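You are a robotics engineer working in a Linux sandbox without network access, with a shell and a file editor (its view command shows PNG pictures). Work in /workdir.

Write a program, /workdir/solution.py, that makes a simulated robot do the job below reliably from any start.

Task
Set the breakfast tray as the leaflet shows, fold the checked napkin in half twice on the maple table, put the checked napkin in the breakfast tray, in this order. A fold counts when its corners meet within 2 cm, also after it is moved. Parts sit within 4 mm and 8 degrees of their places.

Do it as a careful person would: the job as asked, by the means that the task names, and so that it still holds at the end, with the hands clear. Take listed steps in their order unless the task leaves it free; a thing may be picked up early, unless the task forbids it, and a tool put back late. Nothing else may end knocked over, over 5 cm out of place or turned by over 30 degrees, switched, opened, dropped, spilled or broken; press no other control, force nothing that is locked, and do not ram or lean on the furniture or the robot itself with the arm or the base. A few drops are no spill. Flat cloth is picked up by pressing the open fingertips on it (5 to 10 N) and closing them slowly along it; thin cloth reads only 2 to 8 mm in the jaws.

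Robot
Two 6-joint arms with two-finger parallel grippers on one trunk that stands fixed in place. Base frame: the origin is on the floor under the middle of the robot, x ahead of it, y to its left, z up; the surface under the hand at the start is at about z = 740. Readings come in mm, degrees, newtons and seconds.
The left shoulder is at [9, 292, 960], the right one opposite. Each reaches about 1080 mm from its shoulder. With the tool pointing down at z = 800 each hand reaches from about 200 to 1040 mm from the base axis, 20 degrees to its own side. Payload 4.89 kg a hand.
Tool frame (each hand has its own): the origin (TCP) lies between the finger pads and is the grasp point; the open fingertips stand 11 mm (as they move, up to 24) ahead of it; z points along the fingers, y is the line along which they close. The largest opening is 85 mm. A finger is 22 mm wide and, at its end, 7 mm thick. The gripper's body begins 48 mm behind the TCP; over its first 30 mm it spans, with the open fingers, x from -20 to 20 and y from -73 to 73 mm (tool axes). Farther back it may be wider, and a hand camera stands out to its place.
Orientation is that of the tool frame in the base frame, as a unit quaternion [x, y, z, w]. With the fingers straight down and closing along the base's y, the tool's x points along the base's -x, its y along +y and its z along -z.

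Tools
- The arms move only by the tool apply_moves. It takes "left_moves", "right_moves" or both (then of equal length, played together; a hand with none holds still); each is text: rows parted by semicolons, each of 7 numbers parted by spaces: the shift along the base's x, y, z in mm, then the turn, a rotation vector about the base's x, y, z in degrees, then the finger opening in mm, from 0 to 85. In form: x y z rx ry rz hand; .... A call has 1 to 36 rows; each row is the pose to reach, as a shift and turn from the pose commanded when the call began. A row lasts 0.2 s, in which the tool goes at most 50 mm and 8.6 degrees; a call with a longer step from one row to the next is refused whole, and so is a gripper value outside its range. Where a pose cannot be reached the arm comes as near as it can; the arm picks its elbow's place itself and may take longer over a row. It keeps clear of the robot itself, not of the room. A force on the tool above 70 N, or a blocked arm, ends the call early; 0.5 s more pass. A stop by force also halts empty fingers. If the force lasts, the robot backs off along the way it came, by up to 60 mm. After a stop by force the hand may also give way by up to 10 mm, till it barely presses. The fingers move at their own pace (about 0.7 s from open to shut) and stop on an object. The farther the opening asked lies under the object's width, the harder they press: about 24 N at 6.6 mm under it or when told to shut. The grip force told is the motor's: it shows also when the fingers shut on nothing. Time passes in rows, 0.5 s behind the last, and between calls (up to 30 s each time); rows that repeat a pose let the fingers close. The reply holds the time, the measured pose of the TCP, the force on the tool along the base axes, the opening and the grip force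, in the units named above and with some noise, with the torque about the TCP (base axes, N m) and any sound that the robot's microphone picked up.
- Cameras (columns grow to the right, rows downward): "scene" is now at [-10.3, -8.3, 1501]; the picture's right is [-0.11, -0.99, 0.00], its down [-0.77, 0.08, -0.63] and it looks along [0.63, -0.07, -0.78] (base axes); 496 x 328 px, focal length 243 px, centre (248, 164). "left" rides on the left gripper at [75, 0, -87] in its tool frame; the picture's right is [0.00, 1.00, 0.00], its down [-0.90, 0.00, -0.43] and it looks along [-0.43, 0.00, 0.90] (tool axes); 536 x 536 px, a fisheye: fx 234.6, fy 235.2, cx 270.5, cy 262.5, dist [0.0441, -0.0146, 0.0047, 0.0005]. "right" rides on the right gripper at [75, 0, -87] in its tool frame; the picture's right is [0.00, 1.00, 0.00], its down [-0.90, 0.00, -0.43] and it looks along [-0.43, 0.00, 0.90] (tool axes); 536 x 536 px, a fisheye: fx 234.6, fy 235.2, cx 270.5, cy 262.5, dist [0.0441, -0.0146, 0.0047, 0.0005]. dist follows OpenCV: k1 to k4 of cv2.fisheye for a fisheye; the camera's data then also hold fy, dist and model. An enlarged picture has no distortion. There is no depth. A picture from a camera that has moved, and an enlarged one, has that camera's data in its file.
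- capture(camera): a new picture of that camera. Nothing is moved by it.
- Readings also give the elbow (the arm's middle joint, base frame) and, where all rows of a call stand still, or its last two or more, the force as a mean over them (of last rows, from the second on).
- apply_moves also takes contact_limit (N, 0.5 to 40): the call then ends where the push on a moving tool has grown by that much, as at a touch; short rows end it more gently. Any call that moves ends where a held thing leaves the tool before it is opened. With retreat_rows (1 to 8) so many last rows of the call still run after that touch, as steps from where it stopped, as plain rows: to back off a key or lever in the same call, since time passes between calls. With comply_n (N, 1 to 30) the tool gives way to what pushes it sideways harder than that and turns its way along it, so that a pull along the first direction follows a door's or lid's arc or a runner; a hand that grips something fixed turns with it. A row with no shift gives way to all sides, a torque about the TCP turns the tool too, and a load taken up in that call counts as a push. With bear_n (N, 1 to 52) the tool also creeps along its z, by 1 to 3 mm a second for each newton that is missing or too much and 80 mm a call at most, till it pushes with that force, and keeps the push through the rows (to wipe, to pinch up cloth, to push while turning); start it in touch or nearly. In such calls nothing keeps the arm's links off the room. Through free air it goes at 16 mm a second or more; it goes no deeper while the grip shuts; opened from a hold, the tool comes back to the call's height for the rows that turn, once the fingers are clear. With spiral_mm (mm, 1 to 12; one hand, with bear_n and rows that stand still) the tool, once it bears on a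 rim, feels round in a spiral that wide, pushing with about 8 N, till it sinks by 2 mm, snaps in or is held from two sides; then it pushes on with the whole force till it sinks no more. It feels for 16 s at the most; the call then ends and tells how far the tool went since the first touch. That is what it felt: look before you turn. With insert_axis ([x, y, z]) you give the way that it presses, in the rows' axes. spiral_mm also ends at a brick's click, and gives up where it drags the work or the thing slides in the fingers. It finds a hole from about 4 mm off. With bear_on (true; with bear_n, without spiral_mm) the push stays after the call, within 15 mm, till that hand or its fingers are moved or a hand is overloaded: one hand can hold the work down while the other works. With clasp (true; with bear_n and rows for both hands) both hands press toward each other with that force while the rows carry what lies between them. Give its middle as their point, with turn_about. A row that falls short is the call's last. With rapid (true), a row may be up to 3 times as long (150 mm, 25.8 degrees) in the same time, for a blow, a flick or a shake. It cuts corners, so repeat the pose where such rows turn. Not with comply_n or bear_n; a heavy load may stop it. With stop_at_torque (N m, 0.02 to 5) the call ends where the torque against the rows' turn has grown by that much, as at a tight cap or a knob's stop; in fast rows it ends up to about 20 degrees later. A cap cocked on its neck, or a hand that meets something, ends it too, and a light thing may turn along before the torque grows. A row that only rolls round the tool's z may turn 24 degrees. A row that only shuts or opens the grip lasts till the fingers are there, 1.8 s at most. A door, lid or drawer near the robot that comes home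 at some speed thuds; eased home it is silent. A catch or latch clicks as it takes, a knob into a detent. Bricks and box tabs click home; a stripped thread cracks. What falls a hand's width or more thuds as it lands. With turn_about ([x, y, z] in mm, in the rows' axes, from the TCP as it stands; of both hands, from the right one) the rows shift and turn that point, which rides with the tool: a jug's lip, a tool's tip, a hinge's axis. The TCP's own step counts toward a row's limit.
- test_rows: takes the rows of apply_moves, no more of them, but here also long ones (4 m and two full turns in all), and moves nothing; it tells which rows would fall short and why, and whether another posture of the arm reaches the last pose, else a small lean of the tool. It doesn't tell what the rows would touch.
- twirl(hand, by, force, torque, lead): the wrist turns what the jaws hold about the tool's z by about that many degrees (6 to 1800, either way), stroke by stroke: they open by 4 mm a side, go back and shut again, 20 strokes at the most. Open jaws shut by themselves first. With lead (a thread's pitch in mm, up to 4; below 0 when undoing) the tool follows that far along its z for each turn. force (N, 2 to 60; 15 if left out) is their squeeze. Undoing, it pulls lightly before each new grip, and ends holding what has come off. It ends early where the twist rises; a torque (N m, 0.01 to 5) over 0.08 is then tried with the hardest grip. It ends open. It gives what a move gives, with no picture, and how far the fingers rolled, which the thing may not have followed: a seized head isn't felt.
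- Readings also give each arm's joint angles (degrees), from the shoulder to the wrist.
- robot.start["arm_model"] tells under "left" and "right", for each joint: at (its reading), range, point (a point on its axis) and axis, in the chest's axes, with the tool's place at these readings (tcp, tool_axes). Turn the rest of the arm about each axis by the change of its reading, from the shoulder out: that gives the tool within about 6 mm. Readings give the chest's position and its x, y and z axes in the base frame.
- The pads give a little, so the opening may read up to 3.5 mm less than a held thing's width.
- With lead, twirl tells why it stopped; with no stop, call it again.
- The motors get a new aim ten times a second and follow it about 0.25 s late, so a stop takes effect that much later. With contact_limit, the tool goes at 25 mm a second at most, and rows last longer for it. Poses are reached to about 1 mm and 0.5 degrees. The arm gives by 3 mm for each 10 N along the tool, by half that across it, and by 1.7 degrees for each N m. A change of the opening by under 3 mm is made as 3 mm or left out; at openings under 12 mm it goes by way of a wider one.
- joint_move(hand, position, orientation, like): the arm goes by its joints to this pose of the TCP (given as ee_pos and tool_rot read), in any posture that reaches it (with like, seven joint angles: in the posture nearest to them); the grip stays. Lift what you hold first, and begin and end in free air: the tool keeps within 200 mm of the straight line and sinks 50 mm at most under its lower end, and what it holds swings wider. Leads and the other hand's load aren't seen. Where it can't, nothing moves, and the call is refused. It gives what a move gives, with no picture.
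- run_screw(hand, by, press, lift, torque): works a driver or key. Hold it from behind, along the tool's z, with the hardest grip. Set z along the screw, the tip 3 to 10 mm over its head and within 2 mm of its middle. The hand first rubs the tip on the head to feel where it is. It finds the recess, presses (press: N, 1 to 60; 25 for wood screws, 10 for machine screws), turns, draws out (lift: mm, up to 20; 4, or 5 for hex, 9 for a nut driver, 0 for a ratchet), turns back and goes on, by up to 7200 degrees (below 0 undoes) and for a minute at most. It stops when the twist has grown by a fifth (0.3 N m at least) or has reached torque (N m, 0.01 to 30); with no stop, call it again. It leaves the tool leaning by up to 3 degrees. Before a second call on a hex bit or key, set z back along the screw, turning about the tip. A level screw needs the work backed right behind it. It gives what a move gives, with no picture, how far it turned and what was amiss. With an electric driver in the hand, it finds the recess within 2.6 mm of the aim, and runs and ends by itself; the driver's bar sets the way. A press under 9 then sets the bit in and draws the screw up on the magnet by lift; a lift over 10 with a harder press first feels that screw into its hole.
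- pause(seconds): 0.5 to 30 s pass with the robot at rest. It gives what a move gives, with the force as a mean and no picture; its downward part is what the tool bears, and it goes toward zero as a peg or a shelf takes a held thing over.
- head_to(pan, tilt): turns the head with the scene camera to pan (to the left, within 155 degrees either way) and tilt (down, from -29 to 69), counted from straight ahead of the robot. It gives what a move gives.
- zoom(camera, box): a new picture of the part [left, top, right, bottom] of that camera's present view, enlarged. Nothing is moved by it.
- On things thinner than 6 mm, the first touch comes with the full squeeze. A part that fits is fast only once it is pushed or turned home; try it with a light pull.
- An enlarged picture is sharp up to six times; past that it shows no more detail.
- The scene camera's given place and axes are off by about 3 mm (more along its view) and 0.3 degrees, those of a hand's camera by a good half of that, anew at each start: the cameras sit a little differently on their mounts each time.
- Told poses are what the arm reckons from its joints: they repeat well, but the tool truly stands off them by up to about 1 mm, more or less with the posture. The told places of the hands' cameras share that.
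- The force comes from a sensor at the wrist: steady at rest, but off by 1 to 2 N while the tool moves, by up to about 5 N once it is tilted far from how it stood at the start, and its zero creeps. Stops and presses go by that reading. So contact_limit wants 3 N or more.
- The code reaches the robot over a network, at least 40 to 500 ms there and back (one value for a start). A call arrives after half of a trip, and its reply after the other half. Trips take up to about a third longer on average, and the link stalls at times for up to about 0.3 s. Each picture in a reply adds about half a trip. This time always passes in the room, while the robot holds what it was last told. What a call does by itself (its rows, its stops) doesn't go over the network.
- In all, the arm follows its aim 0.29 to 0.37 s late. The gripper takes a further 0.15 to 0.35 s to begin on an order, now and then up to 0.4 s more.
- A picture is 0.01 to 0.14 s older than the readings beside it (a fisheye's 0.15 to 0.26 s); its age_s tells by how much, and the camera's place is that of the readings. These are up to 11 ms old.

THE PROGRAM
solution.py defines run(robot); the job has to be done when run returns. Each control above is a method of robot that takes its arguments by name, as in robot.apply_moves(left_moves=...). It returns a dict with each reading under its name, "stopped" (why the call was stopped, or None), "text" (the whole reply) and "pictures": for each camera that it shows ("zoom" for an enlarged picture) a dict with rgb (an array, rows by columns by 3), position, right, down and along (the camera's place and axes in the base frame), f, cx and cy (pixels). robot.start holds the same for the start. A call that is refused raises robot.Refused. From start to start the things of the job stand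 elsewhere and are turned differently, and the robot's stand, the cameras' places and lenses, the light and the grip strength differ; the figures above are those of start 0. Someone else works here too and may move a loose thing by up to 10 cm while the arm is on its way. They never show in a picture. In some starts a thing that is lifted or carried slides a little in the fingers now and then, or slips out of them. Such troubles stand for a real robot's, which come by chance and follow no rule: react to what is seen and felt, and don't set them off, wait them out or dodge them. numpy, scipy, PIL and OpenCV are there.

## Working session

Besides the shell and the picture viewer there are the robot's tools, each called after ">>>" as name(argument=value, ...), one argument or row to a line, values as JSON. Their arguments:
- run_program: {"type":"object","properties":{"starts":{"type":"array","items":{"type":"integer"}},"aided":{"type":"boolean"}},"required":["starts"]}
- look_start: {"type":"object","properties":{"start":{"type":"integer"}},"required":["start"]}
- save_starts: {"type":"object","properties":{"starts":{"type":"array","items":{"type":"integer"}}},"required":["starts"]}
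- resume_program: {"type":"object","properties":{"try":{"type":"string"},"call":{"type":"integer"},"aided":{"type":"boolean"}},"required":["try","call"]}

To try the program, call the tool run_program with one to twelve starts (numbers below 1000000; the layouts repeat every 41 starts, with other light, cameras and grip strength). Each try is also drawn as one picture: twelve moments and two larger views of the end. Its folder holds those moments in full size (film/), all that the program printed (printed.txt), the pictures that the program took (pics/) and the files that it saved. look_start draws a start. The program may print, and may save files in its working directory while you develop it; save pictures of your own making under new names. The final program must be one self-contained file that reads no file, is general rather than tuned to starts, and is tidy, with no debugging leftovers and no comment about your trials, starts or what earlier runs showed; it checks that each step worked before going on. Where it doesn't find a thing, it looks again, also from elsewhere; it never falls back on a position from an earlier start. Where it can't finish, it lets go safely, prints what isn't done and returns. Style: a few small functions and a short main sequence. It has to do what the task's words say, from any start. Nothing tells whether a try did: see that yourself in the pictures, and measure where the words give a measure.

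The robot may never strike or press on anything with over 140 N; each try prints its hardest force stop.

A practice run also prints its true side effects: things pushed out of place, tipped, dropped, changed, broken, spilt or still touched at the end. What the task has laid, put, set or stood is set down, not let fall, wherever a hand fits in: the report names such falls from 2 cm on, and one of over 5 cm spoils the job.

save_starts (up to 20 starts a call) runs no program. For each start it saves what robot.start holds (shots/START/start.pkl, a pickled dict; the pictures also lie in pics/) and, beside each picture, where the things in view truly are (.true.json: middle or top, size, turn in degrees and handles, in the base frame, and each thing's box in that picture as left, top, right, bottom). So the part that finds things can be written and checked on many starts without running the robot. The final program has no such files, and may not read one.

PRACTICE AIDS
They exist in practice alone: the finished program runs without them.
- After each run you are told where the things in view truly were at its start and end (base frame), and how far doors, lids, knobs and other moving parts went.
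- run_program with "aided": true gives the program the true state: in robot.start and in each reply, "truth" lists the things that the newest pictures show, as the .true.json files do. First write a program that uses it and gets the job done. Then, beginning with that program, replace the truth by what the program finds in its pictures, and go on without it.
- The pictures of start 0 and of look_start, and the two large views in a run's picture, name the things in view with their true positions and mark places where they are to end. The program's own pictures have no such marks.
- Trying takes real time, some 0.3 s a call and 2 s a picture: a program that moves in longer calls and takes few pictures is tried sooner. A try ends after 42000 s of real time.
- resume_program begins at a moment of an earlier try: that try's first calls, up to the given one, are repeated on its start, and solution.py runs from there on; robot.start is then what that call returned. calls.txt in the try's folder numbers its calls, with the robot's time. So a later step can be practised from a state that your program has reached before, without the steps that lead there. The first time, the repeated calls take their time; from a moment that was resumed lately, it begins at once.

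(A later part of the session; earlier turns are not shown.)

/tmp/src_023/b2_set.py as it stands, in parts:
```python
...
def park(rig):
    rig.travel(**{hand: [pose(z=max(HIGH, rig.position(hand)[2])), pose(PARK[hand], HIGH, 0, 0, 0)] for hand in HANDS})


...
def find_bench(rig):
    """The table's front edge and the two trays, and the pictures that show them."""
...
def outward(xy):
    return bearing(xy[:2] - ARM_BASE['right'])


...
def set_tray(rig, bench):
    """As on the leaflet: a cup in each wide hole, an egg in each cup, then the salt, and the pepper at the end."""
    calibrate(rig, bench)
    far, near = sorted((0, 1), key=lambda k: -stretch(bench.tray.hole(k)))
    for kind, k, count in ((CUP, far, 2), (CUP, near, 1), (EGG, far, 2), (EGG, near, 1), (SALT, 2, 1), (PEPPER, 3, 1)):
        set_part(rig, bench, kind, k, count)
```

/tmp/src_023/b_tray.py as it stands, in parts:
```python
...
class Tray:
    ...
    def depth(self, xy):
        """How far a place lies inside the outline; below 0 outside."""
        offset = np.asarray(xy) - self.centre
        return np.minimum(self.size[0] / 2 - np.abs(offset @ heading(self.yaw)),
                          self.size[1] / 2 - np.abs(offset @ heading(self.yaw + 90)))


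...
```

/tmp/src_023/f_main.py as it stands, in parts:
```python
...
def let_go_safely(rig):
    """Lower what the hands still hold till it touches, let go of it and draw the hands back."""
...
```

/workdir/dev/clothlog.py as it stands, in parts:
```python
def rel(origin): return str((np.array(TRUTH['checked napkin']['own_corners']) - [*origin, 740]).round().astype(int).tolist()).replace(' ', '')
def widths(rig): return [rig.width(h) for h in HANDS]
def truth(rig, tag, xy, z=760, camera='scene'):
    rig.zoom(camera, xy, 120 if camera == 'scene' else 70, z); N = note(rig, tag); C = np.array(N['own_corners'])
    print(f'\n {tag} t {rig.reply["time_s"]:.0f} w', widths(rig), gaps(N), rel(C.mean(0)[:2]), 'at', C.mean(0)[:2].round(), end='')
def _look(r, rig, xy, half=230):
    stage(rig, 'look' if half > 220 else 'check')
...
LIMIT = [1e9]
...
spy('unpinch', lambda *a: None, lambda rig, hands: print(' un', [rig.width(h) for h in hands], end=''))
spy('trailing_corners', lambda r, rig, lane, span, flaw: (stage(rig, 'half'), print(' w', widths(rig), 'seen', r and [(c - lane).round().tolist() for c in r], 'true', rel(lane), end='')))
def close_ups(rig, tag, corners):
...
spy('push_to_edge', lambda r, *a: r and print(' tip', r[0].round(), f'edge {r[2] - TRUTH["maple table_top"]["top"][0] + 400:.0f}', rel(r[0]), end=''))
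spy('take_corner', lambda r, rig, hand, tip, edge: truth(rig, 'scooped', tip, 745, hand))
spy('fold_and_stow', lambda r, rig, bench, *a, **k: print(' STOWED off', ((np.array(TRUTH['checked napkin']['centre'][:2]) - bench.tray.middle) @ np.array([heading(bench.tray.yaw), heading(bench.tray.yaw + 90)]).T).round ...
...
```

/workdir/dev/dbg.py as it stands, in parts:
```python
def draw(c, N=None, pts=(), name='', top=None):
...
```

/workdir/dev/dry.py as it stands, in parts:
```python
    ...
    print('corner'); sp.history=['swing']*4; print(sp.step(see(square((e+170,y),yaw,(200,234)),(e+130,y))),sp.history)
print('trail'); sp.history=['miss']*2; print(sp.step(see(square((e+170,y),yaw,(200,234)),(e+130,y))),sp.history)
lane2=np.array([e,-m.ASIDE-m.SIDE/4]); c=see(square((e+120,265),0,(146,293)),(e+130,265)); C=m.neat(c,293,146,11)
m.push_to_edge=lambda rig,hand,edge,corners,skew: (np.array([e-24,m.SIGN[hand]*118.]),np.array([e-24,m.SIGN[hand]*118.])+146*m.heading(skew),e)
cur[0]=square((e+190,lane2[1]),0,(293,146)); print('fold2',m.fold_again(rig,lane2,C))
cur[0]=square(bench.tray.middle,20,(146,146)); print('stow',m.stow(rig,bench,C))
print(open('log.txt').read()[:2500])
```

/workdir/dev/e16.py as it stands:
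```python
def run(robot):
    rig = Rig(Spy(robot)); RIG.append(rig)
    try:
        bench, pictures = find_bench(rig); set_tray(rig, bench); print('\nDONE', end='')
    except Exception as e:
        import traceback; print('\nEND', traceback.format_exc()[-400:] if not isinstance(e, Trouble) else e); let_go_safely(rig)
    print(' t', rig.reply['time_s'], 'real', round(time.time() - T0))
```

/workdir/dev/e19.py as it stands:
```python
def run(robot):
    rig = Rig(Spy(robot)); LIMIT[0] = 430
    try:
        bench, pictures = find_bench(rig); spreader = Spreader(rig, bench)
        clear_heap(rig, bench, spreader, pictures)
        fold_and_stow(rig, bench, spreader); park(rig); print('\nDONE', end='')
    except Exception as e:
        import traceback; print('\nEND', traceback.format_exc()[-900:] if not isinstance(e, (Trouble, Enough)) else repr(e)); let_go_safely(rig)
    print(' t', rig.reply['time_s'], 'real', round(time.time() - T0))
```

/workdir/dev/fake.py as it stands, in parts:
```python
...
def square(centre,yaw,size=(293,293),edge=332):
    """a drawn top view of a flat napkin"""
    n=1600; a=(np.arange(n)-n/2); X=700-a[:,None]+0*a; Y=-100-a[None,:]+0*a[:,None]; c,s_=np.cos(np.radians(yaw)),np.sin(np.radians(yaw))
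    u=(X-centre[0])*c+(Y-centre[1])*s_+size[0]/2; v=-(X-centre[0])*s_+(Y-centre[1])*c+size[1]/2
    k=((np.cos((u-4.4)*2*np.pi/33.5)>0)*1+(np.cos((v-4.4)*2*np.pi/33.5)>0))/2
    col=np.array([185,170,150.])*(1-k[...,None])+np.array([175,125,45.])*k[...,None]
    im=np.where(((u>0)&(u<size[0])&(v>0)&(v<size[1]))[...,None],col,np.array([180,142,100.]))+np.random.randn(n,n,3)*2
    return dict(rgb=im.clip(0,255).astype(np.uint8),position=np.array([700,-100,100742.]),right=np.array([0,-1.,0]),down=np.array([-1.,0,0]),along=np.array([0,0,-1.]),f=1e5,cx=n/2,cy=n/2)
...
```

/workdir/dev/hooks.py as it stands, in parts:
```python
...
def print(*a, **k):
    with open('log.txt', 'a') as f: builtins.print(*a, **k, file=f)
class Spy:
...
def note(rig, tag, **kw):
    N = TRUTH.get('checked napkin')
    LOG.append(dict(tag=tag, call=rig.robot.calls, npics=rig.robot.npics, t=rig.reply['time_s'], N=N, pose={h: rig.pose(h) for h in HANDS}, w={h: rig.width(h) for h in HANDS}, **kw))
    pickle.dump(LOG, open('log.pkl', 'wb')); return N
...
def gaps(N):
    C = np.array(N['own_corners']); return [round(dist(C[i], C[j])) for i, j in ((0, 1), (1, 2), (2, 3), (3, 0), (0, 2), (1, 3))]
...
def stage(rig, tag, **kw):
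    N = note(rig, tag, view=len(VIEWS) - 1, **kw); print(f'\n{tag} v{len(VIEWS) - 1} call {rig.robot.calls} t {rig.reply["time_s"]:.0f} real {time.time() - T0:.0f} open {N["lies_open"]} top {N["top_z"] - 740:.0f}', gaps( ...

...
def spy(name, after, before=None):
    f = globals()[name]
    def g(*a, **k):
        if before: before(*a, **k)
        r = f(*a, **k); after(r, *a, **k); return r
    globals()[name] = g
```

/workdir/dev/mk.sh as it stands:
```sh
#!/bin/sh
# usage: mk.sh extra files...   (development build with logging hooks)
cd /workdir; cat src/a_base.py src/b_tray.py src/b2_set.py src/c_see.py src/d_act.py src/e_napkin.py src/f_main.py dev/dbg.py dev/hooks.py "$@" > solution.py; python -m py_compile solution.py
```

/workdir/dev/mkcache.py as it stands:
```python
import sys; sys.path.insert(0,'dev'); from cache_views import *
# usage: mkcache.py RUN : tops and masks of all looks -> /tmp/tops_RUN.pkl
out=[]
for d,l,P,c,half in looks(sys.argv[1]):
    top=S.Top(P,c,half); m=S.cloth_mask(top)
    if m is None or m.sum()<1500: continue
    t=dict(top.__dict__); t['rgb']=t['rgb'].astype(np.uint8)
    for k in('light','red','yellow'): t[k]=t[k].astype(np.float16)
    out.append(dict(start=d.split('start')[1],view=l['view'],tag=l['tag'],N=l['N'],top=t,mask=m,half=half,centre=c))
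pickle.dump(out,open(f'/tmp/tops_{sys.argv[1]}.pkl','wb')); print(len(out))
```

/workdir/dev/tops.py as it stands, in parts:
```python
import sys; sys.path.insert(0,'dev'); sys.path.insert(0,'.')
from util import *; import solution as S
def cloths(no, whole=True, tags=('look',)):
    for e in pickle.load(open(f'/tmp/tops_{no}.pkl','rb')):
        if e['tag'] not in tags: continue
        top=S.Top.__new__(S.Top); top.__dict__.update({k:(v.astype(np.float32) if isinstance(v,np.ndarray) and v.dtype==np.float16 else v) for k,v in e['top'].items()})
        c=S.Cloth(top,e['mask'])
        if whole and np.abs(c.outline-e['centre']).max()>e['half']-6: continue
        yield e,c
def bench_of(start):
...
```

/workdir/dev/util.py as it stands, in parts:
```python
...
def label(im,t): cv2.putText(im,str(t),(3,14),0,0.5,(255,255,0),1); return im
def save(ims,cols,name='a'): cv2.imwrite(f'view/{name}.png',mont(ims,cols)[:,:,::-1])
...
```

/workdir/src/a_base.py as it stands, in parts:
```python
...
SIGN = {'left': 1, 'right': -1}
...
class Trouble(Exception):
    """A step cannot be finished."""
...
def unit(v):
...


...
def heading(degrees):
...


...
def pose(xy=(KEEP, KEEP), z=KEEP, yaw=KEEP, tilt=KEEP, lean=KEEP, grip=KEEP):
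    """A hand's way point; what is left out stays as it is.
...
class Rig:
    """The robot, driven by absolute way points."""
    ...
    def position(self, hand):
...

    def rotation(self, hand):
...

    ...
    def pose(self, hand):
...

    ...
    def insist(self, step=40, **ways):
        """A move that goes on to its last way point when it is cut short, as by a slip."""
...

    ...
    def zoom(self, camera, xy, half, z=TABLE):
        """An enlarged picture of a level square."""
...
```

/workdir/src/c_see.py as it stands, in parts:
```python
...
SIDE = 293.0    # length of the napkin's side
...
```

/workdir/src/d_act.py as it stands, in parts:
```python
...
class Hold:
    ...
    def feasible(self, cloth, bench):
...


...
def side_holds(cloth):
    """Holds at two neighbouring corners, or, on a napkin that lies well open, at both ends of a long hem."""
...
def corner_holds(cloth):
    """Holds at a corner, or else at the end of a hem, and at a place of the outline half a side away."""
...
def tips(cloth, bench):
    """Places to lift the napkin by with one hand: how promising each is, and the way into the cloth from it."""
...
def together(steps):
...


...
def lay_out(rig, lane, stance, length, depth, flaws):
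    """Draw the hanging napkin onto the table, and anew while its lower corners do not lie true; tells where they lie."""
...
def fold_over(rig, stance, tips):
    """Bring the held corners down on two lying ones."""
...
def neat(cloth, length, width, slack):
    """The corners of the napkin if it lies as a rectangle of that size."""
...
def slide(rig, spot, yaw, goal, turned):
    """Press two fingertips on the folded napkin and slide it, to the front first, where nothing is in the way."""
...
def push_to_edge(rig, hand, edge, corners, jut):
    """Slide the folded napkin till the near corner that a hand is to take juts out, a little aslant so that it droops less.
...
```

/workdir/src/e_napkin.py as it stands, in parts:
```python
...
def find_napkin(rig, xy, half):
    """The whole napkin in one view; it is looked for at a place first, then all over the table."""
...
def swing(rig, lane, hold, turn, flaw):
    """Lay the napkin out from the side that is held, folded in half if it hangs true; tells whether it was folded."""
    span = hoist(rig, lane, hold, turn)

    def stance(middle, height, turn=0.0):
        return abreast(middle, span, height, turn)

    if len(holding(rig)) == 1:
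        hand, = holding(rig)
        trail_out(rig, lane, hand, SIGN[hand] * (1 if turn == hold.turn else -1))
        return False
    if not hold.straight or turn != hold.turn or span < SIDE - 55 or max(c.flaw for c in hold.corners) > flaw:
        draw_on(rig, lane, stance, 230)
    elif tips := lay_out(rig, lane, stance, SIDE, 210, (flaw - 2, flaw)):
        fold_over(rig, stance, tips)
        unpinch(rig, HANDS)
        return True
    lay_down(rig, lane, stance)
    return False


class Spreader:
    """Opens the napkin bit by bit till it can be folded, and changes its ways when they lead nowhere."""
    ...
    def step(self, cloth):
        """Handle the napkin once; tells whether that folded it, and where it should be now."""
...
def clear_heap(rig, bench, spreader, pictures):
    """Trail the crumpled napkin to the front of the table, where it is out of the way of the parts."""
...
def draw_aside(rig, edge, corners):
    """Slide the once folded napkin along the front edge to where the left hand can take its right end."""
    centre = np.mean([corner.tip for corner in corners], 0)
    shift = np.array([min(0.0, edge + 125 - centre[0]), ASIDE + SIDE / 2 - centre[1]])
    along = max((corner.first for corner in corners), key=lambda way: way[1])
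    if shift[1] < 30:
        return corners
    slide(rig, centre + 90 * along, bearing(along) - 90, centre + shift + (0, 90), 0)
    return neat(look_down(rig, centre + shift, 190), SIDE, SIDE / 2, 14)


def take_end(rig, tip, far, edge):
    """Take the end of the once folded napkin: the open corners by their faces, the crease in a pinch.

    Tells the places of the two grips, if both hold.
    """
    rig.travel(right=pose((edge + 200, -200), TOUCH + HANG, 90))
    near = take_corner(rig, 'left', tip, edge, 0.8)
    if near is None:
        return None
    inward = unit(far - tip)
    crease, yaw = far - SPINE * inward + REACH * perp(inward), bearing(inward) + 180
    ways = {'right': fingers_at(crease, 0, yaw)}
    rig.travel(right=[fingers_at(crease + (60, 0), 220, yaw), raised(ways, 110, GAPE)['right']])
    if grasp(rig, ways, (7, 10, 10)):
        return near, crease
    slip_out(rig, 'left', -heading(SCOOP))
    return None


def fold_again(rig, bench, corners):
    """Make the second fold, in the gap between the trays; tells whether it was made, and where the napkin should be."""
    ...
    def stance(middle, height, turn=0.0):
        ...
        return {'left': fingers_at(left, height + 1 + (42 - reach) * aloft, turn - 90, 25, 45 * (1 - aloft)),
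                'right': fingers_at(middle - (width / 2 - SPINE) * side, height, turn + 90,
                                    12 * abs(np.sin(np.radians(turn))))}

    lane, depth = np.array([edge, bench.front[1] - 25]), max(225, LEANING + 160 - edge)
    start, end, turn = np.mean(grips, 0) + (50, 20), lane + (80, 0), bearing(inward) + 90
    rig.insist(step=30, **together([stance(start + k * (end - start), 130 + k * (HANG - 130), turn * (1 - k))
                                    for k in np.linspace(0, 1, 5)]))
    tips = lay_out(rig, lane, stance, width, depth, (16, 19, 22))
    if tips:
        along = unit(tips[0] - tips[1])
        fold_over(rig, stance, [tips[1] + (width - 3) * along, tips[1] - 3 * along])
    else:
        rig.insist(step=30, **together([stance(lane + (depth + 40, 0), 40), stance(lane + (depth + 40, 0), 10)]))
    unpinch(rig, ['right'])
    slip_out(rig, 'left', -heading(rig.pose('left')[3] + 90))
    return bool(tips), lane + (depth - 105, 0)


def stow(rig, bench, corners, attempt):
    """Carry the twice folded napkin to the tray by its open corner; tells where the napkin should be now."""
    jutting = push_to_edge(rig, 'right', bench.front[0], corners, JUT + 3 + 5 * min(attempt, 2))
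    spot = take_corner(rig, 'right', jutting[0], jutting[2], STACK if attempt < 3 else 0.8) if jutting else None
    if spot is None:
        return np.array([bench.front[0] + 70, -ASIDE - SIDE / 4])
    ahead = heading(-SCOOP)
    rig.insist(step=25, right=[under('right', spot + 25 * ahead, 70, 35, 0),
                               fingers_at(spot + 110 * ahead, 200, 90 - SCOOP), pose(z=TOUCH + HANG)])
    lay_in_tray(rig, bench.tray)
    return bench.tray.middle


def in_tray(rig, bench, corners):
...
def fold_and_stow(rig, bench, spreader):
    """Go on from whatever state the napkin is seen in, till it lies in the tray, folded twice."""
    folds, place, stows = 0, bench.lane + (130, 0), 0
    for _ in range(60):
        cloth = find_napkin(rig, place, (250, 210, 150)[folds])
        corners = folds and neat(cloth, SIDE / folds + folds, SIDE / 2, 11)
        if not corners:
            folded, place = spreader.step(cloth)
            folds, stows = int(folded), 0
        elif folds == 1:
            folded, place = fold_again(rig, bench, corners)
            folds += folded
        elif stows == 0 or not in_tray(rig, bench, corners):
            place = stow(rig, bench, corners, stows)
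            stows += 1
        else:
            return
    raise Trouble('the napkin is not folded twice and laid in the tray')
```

```bash
cd /workdir; python - <<'E'
import re
def sub(path, old, new):
    s=open(path).read(); assert s.count(old)==1,(path,old[:60],s.count(old)); open(path,'w').write(s.replace(old,new))
e='src/e_napkin.py'
sub(e,'''    tips = lay_out(rig, lane, stance, width, depth, (16, 19, 22))
    if tips:
        along = unit(tips[0] - tips[1])
        fold_over(rig, stance, [tips[1] + (width - 3) * along, tips[1] - 3 * along])
    else:
        rig.insist(step=30, **together([stance(lane + (depth + 40, 0), 40), stance(lane + (depth + 40, 0), 10)]))
''','''    corner, crease = (lay_out(rig, lane, stance, width, depth, (16, 19, 22))
                      or [lane + (depth - 178, y) for y in (width / 2, -width / 2)])
    fold_over(rig, stance, [crease + d * unit(corner - crease) for d in (width - 3, -3)])
''')
sub(e,"    return bool(tips), lane + (depth - 105, 0)","    return True, lane + (depth - 105, 0)")
sub(e,'''tells where the napkin should be now."""
    jutting = push_to_edge(rig, 'right\'''','''tells where the napkin should be now."""
    centre = np.mean([corner.tip for corner in corners], 0)
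    if bench.tray.depth(centre) > 0:
        slide(rig, centre, outward(centre), bench.tray.middle, outward(centre))
        return bench.tray.middle
    jutting = push_to_edge(rig, 'right\'''')
s=open(e).read(); a=s.index('def fold_and_stow')
s=s[:a]+'''def fold_and_stow(rig, bench, spreader):
    """Go on from whatever state the napkin is seen in, till it lies in the tray, folded twice."""
    folds, place, attempt = 0, bench.lane + (130, 0), 0
    for _ in range(60):
        cloth, before = find_napkin(rig, place, (250, 210, 150)[folds]), folds
        corners = folds and attempt < 6 and neat(cloth, SIDE / folds + folds, SIDE / 2, 11)
        if not corners:
            folded, place = spreader.step(cloth)
            folds, before = int(folded), None
        elif folds == 1:
            folded, place = fold_again(rig, bench, corners)
            folds += folded
        elif in_tray(rig, bench, corners):
            return
        else:
            place = stow(rig, bench, corners, attempt)
        attempt = attempt + 1 if folds == before else 0
    raise Trouble('the napkin is not folded twice and laid in the tray')
'''
open(e,'w').write(s)

p='dev/clothlog.py'; s=open(p).read(); a=s.index("spy('trailing_corners'"); b=s.index("spy('push_to_edge'")
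s=s[:a]+'''spy('trailing_corners', lambda r, rig, middle, span, flaw: (stage(rig, 'half'), print(' w', widths(rig), 'seen', r and [(c - middle).round().tolist() for c in r], 'true', rel(middle), end='')))
def tip_of(rig, hand): return rig.position(hand) + rig.rotation(hand).apply([0, 0, 24.5])
def at_tips(rig, hand, tag):
    t = tip_of(rig, hand); rig.zoom(hand, t[:2], 60, t[2]); N = note(rig, tag, hand=hand); print(f'\\n {tag} t {rig.reply["time_s"]:.0f} w', widths(rig), gaps(N), rel(t[:2]), f'tip z {t[2] - 740:.0f} lean {rig.pose(hand)[4:6].round()}', end='')
spy('fold_over', lambda r, rig, *a: at_tips(rig, 'left', 'held'))
def after_slip(r, rig, hand, outward): rig.zoom(hand, SLIP[0][:2], 60, 750); N = note(rig, 'slipped', hand=hand); print('\\n slipped', gaps(N), rel(SLIP.pop()[:2]), 'out', outward.round(2), end='')
SLIP = []
spy('slip_out', after_slip, lambda rig, hand, outward: (SLIP.append(tip_of(rig, hand)), at_tips(rig, hand, 'slip')))
'''+s[b:]
s=s.replace("spy('take_corner', lambda r, rig, hand, tip, edge: truth(rig, 'scooped', tip, 745, hand))","spy('take_corner', lambda r, rig, hand, tip, edge, least: at_tips(rig, hand, 'scooped' if r is not None else 'NOT scooped'))")
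open(p,'w').write(s)
p='dev/dry.py'; s=open(p).read()
s=s.replace("sp.history=['miss']*2","sp.history=['miss']*3")
s=s.replace("m.push_to_edge=lambda rig,hand,edge,corners,skew: (np.array([e-24,m.SIGN[hand]*118.]),np.array([e-24,m.SIGN[hand]*118.])+146*m.heading(skew),e)","m.push_to_edge=lambda rig,hand,edge,corners,jut: (np.array([e-24,m.SIGN[hand]*118.]),np.array([e-24,m.SIGN[hand]*118.])+146*m.heading(-14*m.SIGN[hand]),e)")
s=s.replace("cur[0]=square((e+190,lane2[1]),0,(293,146)); print('fold2',m.fold_again(rig,lane2,C))","cur[0]=square((e+250,bench.front[1]-25),0,(293,146)); print('fold2',m.fold_again(rig,bench,C))").replace("m.stow(rig,bench,C))","m.stow(rig,bench,C,3))")
open(p,'w').write(s)
E
sed -i 's/LIMIT\[0\] = 430/LIMIT[0] = 450/' dev/e19.py; sh dev/mk.sh dev/clothlog.py dev/e19.py; python dev/dry.py 0 2>&1 | cut -c1-250 | tail -50
cat > dev/t_choice.py <<'E'
from tops import *
# usage: t_choice.py RUN : the hold that would be chosen in each look, and how near its grips are to true corners
ims=[]; from collections import Counter; cnt=Counter()
for no in sys.argv[1:]:
  for e,c in cloths(no):
    if sorted(S.gaps(e['N']))[1]<45 and c.openness<.55: continue
    bench=bench_of(e['start']); O=[h for h in S.side_holds(c)+S.corner_holds(c) if h.feasible(c,bench) and c.openness>.3]; h=max(O,key=lambda h:h.promise) if O else None
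    kind='trail' if not h else 'side' if h.straight else 'rough' if all(h.corners) and max(q.flaw for q in h.corners)>=20 else 'bent' if all(h.corners) else 'corner' if h.promise>95 else 'end'; cnt[kind]+=1
    if kind in('rough','bent'):
        C=np.array(e['N']['own_corners'])[:,:2]; d=[np.linalg.norm(C-p,axis=1) for p in h.places]
        im=S.draw(c,e['N'],h.places,'')[50:450]
        ims.append(label(cv2.resize(im,(250,200),interpolation=cv2.INTER_AREA),f"{e['start']} {kind} {h.promise:.0f} t{h.turn:.0f} "+' '.join(f'{x.argmin()}:{x.min():.0f}' for x in d)))
save(ims,8); print(cnt)
E
python dev/t_choice.py 025 023
```

```text
side
(True, array([452., -45.])) ['swing']
corner
(False, array([504.7893836, 105.       ])) ['swing', 'swing', 'swing', 'swing', 'lay']
corner
(False, array([500.48265007, 105.        ])) ['swing', 'swing', 'swing', 'swing', 'lay']
corner
(False, array([504.07451276, 105.        ])) ['swing', 'swing', 'swing', 'swing', 'lay']
trail
(False, array([452., -45.])) ['miss', 'miss', 'miss', 'trail']
UNREACHABLE right [ 502.  265. 1215.] False [ 48.  62. -14.  48.  90.  48.]
UNREACHABLE right [ 502.  265. 1215.] False [ 48.  62. -14.  48.  90.  48.]
fold2 (True, array([ 500., -115.]))
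stow [ 694.56504607 -473.84153332]

look v0 call 5 t 2 real 1 open 0.2 top 66 [0, 0, 0, 0, 0, 0] a 0.99 box [291, 291] stray 0 [[0,0,1],[0,0,1],[0,0,1],[0,0,1]] pinch [np.float64(4.0), np.float64(4.0)] hold 263 p393 flaws [4, 3] turn 0/0 >263 w [np.float64(4.0), np.float64(4.0)]
half v2 call 16 t 18 real 1 open 0.2 top 66 [0, 0, 0, 0, 0, 0] w [np.float64(4.0), np.float64(4.0)] seen [[4.0, 146.0], [4.0, -146.0]] true [[5,-70,1],[5,-70,1],[5,-70,1],[5,-70,1]]
 held t 21 w [np.float64(4.0), np.float64(4.0)] [0, 0, 0, 0, 0, 0] [[-25,-201,1],[-25,-201,1],[-25,-201,1],[-25,-201,1]] tip z 10 lean [-0.  0.] un [np.float64(4.0), np.float64(4.0)]
look v3 call 26 t 28 real 2 open 0.2 top 66 [0, 0, 0, 0, 0, 0] a 0.54 box [233, 198] stray 0 [[0,0,1],[0,0,1],[0,0,1],[0,0,1]] pinch [np.float64(4.0), np.float64(4.0)] un [np.float64(4.0), np.float64(4.0)] hold 136 p191 flaws [None, 3] turn 20/20 LAY
look v4 call 42 t 56 real 2 open 0.2 top 66 [0, 0, 0, 0, 0, 0] a 0.54 box [199, 233] stray 0 [[0,0,1],[0,0,1],[0,0,1],[0,0,1]] pinch [np.float64(4.0), np.float64(4.0)] un [np.float64(4.0), np.float64(4.0)] hold 127 p181 flaws [None, 3] turn 50/50 LAY
look v5 call 58 t 84 real 3 open 0.2 top 66 [0, 0, 0, 0, 0, 0] a 0.54 box [233, 199] stray 1 [[0,0,1],[0,0,1],[0,0,1],[0,0,1]] pinch [np.float64(4.0), np.float64(4.0)] un [np.float64(4.0), np.float64(4.0)] hold 134 p188 flaws [None, 3] turn -30/-30 L
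look v6 call 74 t 110 real 4 open 0.2 top 66 [0, 0, 0, 0, 0, 0] a 0.54 box [233, 199] stray 0 [[0,0,1],[0,0,1],[0,0,1],[0,0,1]] pinch [np.float64(4.0)] un [np.float64(4.0)] trail right
look v7 call 88 t 134 real 5 open 0.2 top 66 [0, 0, 0, 0, 0, 0] a 0.49 box [291, 143] stray 0 [[0,0,1],[0,0,1],[0,0,1],[0,0,1]]
 scooped t 143 w [np.float64(4.0), np.float64(89.0)] [0, 0, 0, 0, 0, 0] [[59,-252,1],[59,-252,1],[59,-252,1],[59,-252,1]] tip z 2 lean [ 0. 55.] pinch [np.float64(4.0)]
half v9 call 104 t 162 real 6 open 0.2 top 66 [0, 0, 0, 0, 0, 0] w [np.float64(4.0), np.float64(4.0)] seen [[-9.0, 71.0], [-9.0, -72.0]] true [[-68,0,1],[-68,0,1],[-68,0,1],[-68,0,1]]
 held t 165 w [np.float64(4.0), np.float64(4.0)] [0, 0, 0, 0, 0, 0] [[-82,-66,1],[-82,-66,1],[-82,-66,1],[-82,-66,1]] tip z 11 lean [25. 45.] un [np.float64(4.0)]
 slip t 170 w [np.float64(4.0), np.float64(46.0)] [0, 0, 0, 0, 0, 0] [[-82,-66,1],[-82,-66,1],[-82,-66,1],[-82,-66,1]] tip z 11 lean [25. 45.]
 slipped [0, 0, 0, 0, 0, 0] [[-82,-66,1],[-82,-66,1],[-82,-66,1],[-82,-66,1]] out [-1.  0.]
 scooped t 182 w [np.float64(18.0), np.float64(4.0)] [0, 0, 0, 0, 0, 0]
Counter({'corner': 81, 'trail': 58, 'side': 51, 'rough': 31, 'bent': 18, 'end': 5})
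```

View /workdir/view/a.png

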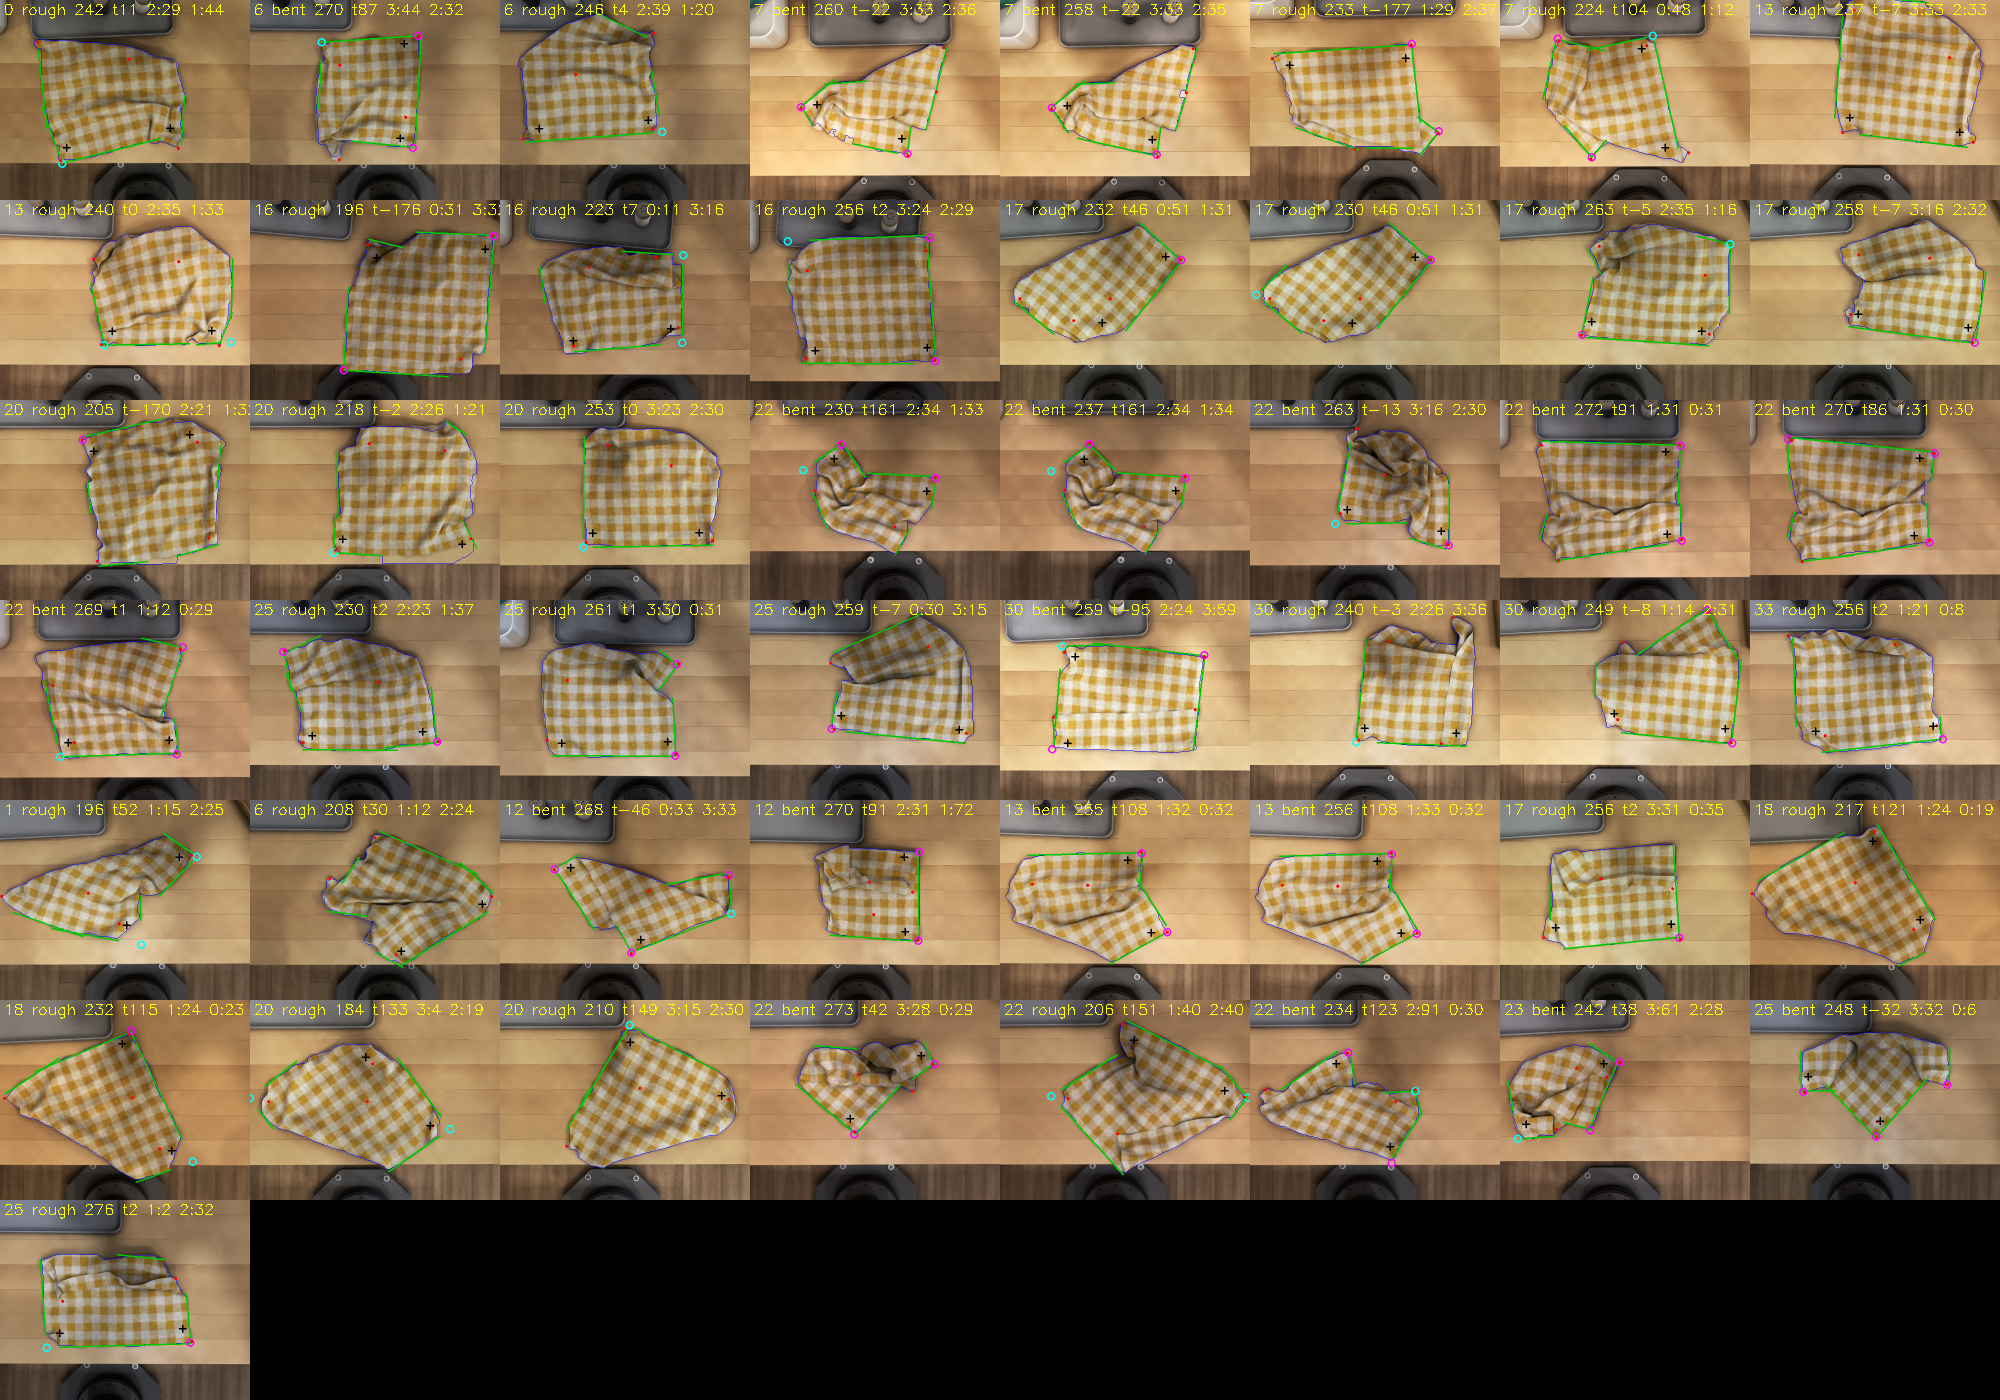

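```bash
cd /workdir; cat dev/e17.py; cat > dev/e21.py <<'E'
def run(robot):
    import traceback
    rig = Rig(Spy(robot))
    def failed(e): print('\nEND', traceback.format_exc()[-900:] if not isinstance(e, (Trouble, Enough)) else repr(e)); let_go_safely(rig)
    try:
        bench, pictures = find_bench(rig); spreader = Spreader(rig, bench)
        clear_heap(rig, bench, spreader, pictures)
        try: set_tray(rig, bench)
        except Exception as e: failed(e)
        print('\nTRAY t', rig.reply['time_s'], 'real', round(time.time() - T0), end=''); LIMIT[0] = rig.reply['time_s'] + 380
        fold_and_stow(rig, bench, spreader); park(rig); print('\nDONE', end='')
    except Exception as e: failed(e)
    print(' t', rig.reply['time_s'], 'real', round(time.time() - T0))
E
sh dev/mk.sh dev/traylog.py dev/clothlog.py dev/e21.py; cat dev/traylog.py | cut -c1-260; timeout 500 python dev/fake2.py 0 2>&1 | tail -15 | cut -c1-250
```

```text
def run(robot):
    rig = Rig(Spy(robot)); RIG.append(rig); LIMIT[0] = 820
    try:
        bench, pictures = find_bench(rig); spreader = Spreader(rig, bench)
        clear_heap(rig, bench, spreader, pictures); print(' CLEARED edge', round(bench.front[0] - TRUTH['maple table_top']['top'][0] + 400), end='')
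        set_tray(rig, bench); print('\nTRAY DONE real', round(time.time() - T0), end='')
        fold_and_stow(rig, bench, spreader); park(rig); print('\nDONE', end='')
    except Exception as e:
        import traceback; print('\nEND', traceback.format_exc()[-600:] if not isinstance(e, (Trouble, Enough)) else repr(e)); let_go_safely(rig)
    print(' t', rig.reply['time_s'], 'real', round(time.time() - T0))
NAME = {'egg cup': 'egg cup', 'egg': 'boiled egg', 'salt shaker': 'small salt shaker', 'pepper shaker': 'small pepper shaker'}; RIG = []
def fmt(v, d=1): return str(np.round(np.asarray(v, float), d).tolist()).replace(' ', '').replace('.0,', ',').replace('.0]', ']')
def true_part(kind, xy):
    c = [t for t in RIG[0].robot.latest if t['name'] == NAME[kind.name] and 'centre' in t and dist(t['centre'][:2], xy[:2]) < 60]
    return min(c, key=lambda t: dist(t['centre'][:2], xy[:2])) if c else None
def _off(kind, xy):
    t = true_part(kind, xy); return fmt(xy[:2] - np.array(t['centre'][:2])) if t else '?'
spy('glance', lambda r, rig, point, half=70: note(rig, 'glance' if half == 70 else 'egg', truth=rig.robot.latest, point=np.array(point), offset=rig.offset['right'].copy()))
spy('calibrate', lambda r, rig, bench: print('\ncalib', fmt(rig.offset['right'][:2]), fmt(rig.offset['scene'][:2]), 'breakfast tray' in TRUTH and fmt(bench.tray.centre - TRUTH['breakfast tray']['centre'][:2]), end=''))
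spy('find_part', lambda r, rig, bench, kind, *a: print(f'\n{kind.name[:6]:6} t{rig.reply["time_s"]:.0f} c{rig.robot.calls} found', _off(kind, r), end=''))
spy('pick_up', lambda r, rig, kind, foot, yaw, tilt: print(f' tilt {tilt:.0f} see', _off(kind, foot), f'w {rig.width("right")}', '' if r else 'MISS', end=''))
spy('see_seat', lambda r, rig, bench, kind, k, *a: print(f' w {rig.width("right")} seat', r is not None and fmt(r[:2] - bench.tray.hole(k)), r is not None and kind is EGG and _off(CUP, r), end=''))
spy('lower', lambda r, rig, kind, foot, yaw, tilt: print(' high', fmt(rig.position('right') - aim(foot + (0, 0, kind.waist), kind.ahead, yaw, tilt)[:3]), '' if r is not None else 'NOT IN', end=''))
spy('sits', lambda r, rig, kind, foot: print(f' sits {_off(kind, r)}' if r is not None else ' NOT SEEN', end=''))
spy('find_tray_again', lambda r, *a: print(' TRAY AGAIN', end=''))
def _egg(r, rig, centre, turns):
    t = true_part(EGG, centre); print('\n    egg', r and (fmt(r[0] - centre) + ' ' + fmt(r[1]) + f' {np.hypot(*r[1]):.1f}'), 'true', t and t['tilt'], end='')
spy('look_at_egg', _egg)
def _withdraw(rig, kind):
    if rig.robot.start.get('truth') and kind is EGG and rig.position('right')[2] > 800:
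        rig.zoom('right', rig.position('right')[:2], 50, 795); t = true_part(EGG, rig.position('right'))
        print(' rel', t and true_part(CUP, rig.position('right')) and fmt(np.array(t['centre']) - [*true_part(CUP, rig.position('right'))['centre'][:2], 797]), end='')
spy('withdraw', lambda *a: None, _withdraw)
_grips = grips
def grips(rig, kind):
    if kind is EGG and rig.position('right')[2] > 805 and rig.position('right')[2] < 825: print(f' turn w {rig.width("right")}', end='')
    return _grips(rig, kind)
  File "/workdir/solution.py", line 1795, in run
    clear_heap(rig, bench, spreader, pictures)
    ~~~~~~~~~~^^^^^^^^^^^^^^^^^^^^^^^^^^^^^^^^
  File "/workdir/solution.py", line 1529, in clear_heap
    heap = see_cloth(pictures, MIDDLE, 700, scale=2.0)
  File "/workdir/solution.py", line 1709, in see_cloth
    c = _see(pictures, centre, half, **kw)
  File "/workdir/solution.py", line 1018, in see_cloth
    top = Top(pictures, centre, half, z, scale)
  File "/workdir/solution.py", line 239, in __init__
    self.eye = np.asarray(pictures[0]['position'])
                          ~~~~~~~~^^^
TypeError: 'int' object is not subscriptable

 t 7.4 real 0
```

```bash
cd /workdir; sed -i 's/    rig = Rig(Spy(robot))$/    rig = Rig(Spy(robot)); RIG.append(rig)/' dev/e21.py; sh dev/mk.sh dev/traylog.py dev/e16.py; timeout 300 python dev/fake2.py 0 2>&1 | tail -12 | cut -c1-200; sh dev/mk.sh dev/traylog.py dev/clothlog.py dev/e21.py; tail -14 solution.py
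```

```text
0 calib [-0,-0] [0,0] [0,0]
egg cu t6 c8 found [0,0] tilt 0 see [0,0] w 48.0  w 48.0 seat [0,0] False high [0,-0,-12]  NOT SEEN
egg cu t23 c25 found [0,0] tilt 0 see [0,0] w 48.0  w 48.0 seat [0,0] False high [0,-0,-12]  NOT SEEN
END no loose egg cup is to be seen
 t 46.9 real 0
class Enough(Exception): pass
def run(robot):
    import traceback
    rig = Rig(Spy(robot)); RIG.append(rig)
    def failed(e): print('\nEND', traceback.format_exc()[-900:] if not isinstance(e, (Trouble, Enough)) else repr(e)); let_go_safely(rig)
    try:
        bench, pictures = find_bench(rig); spreader = Spreader(rig, bench)
        clear_heap(rig, bench, spreader, pictures)
        try: set_tray(rig, bench)
        except Exception as e: failed(e)
        print('\nTRAY t', rig.reply['time_s'], 'real', round(time.time() - T0), end=''); LIMIT[0] = rig.reply['time_s'] + 380
        fold_and_stow(rig, bench, spreader); park(rig); print('\nDONE', end='')
    except Exception as e: failed(e)
    print(' t', rig.reply['time_s'], 'real', round(time.time() - T0))
```

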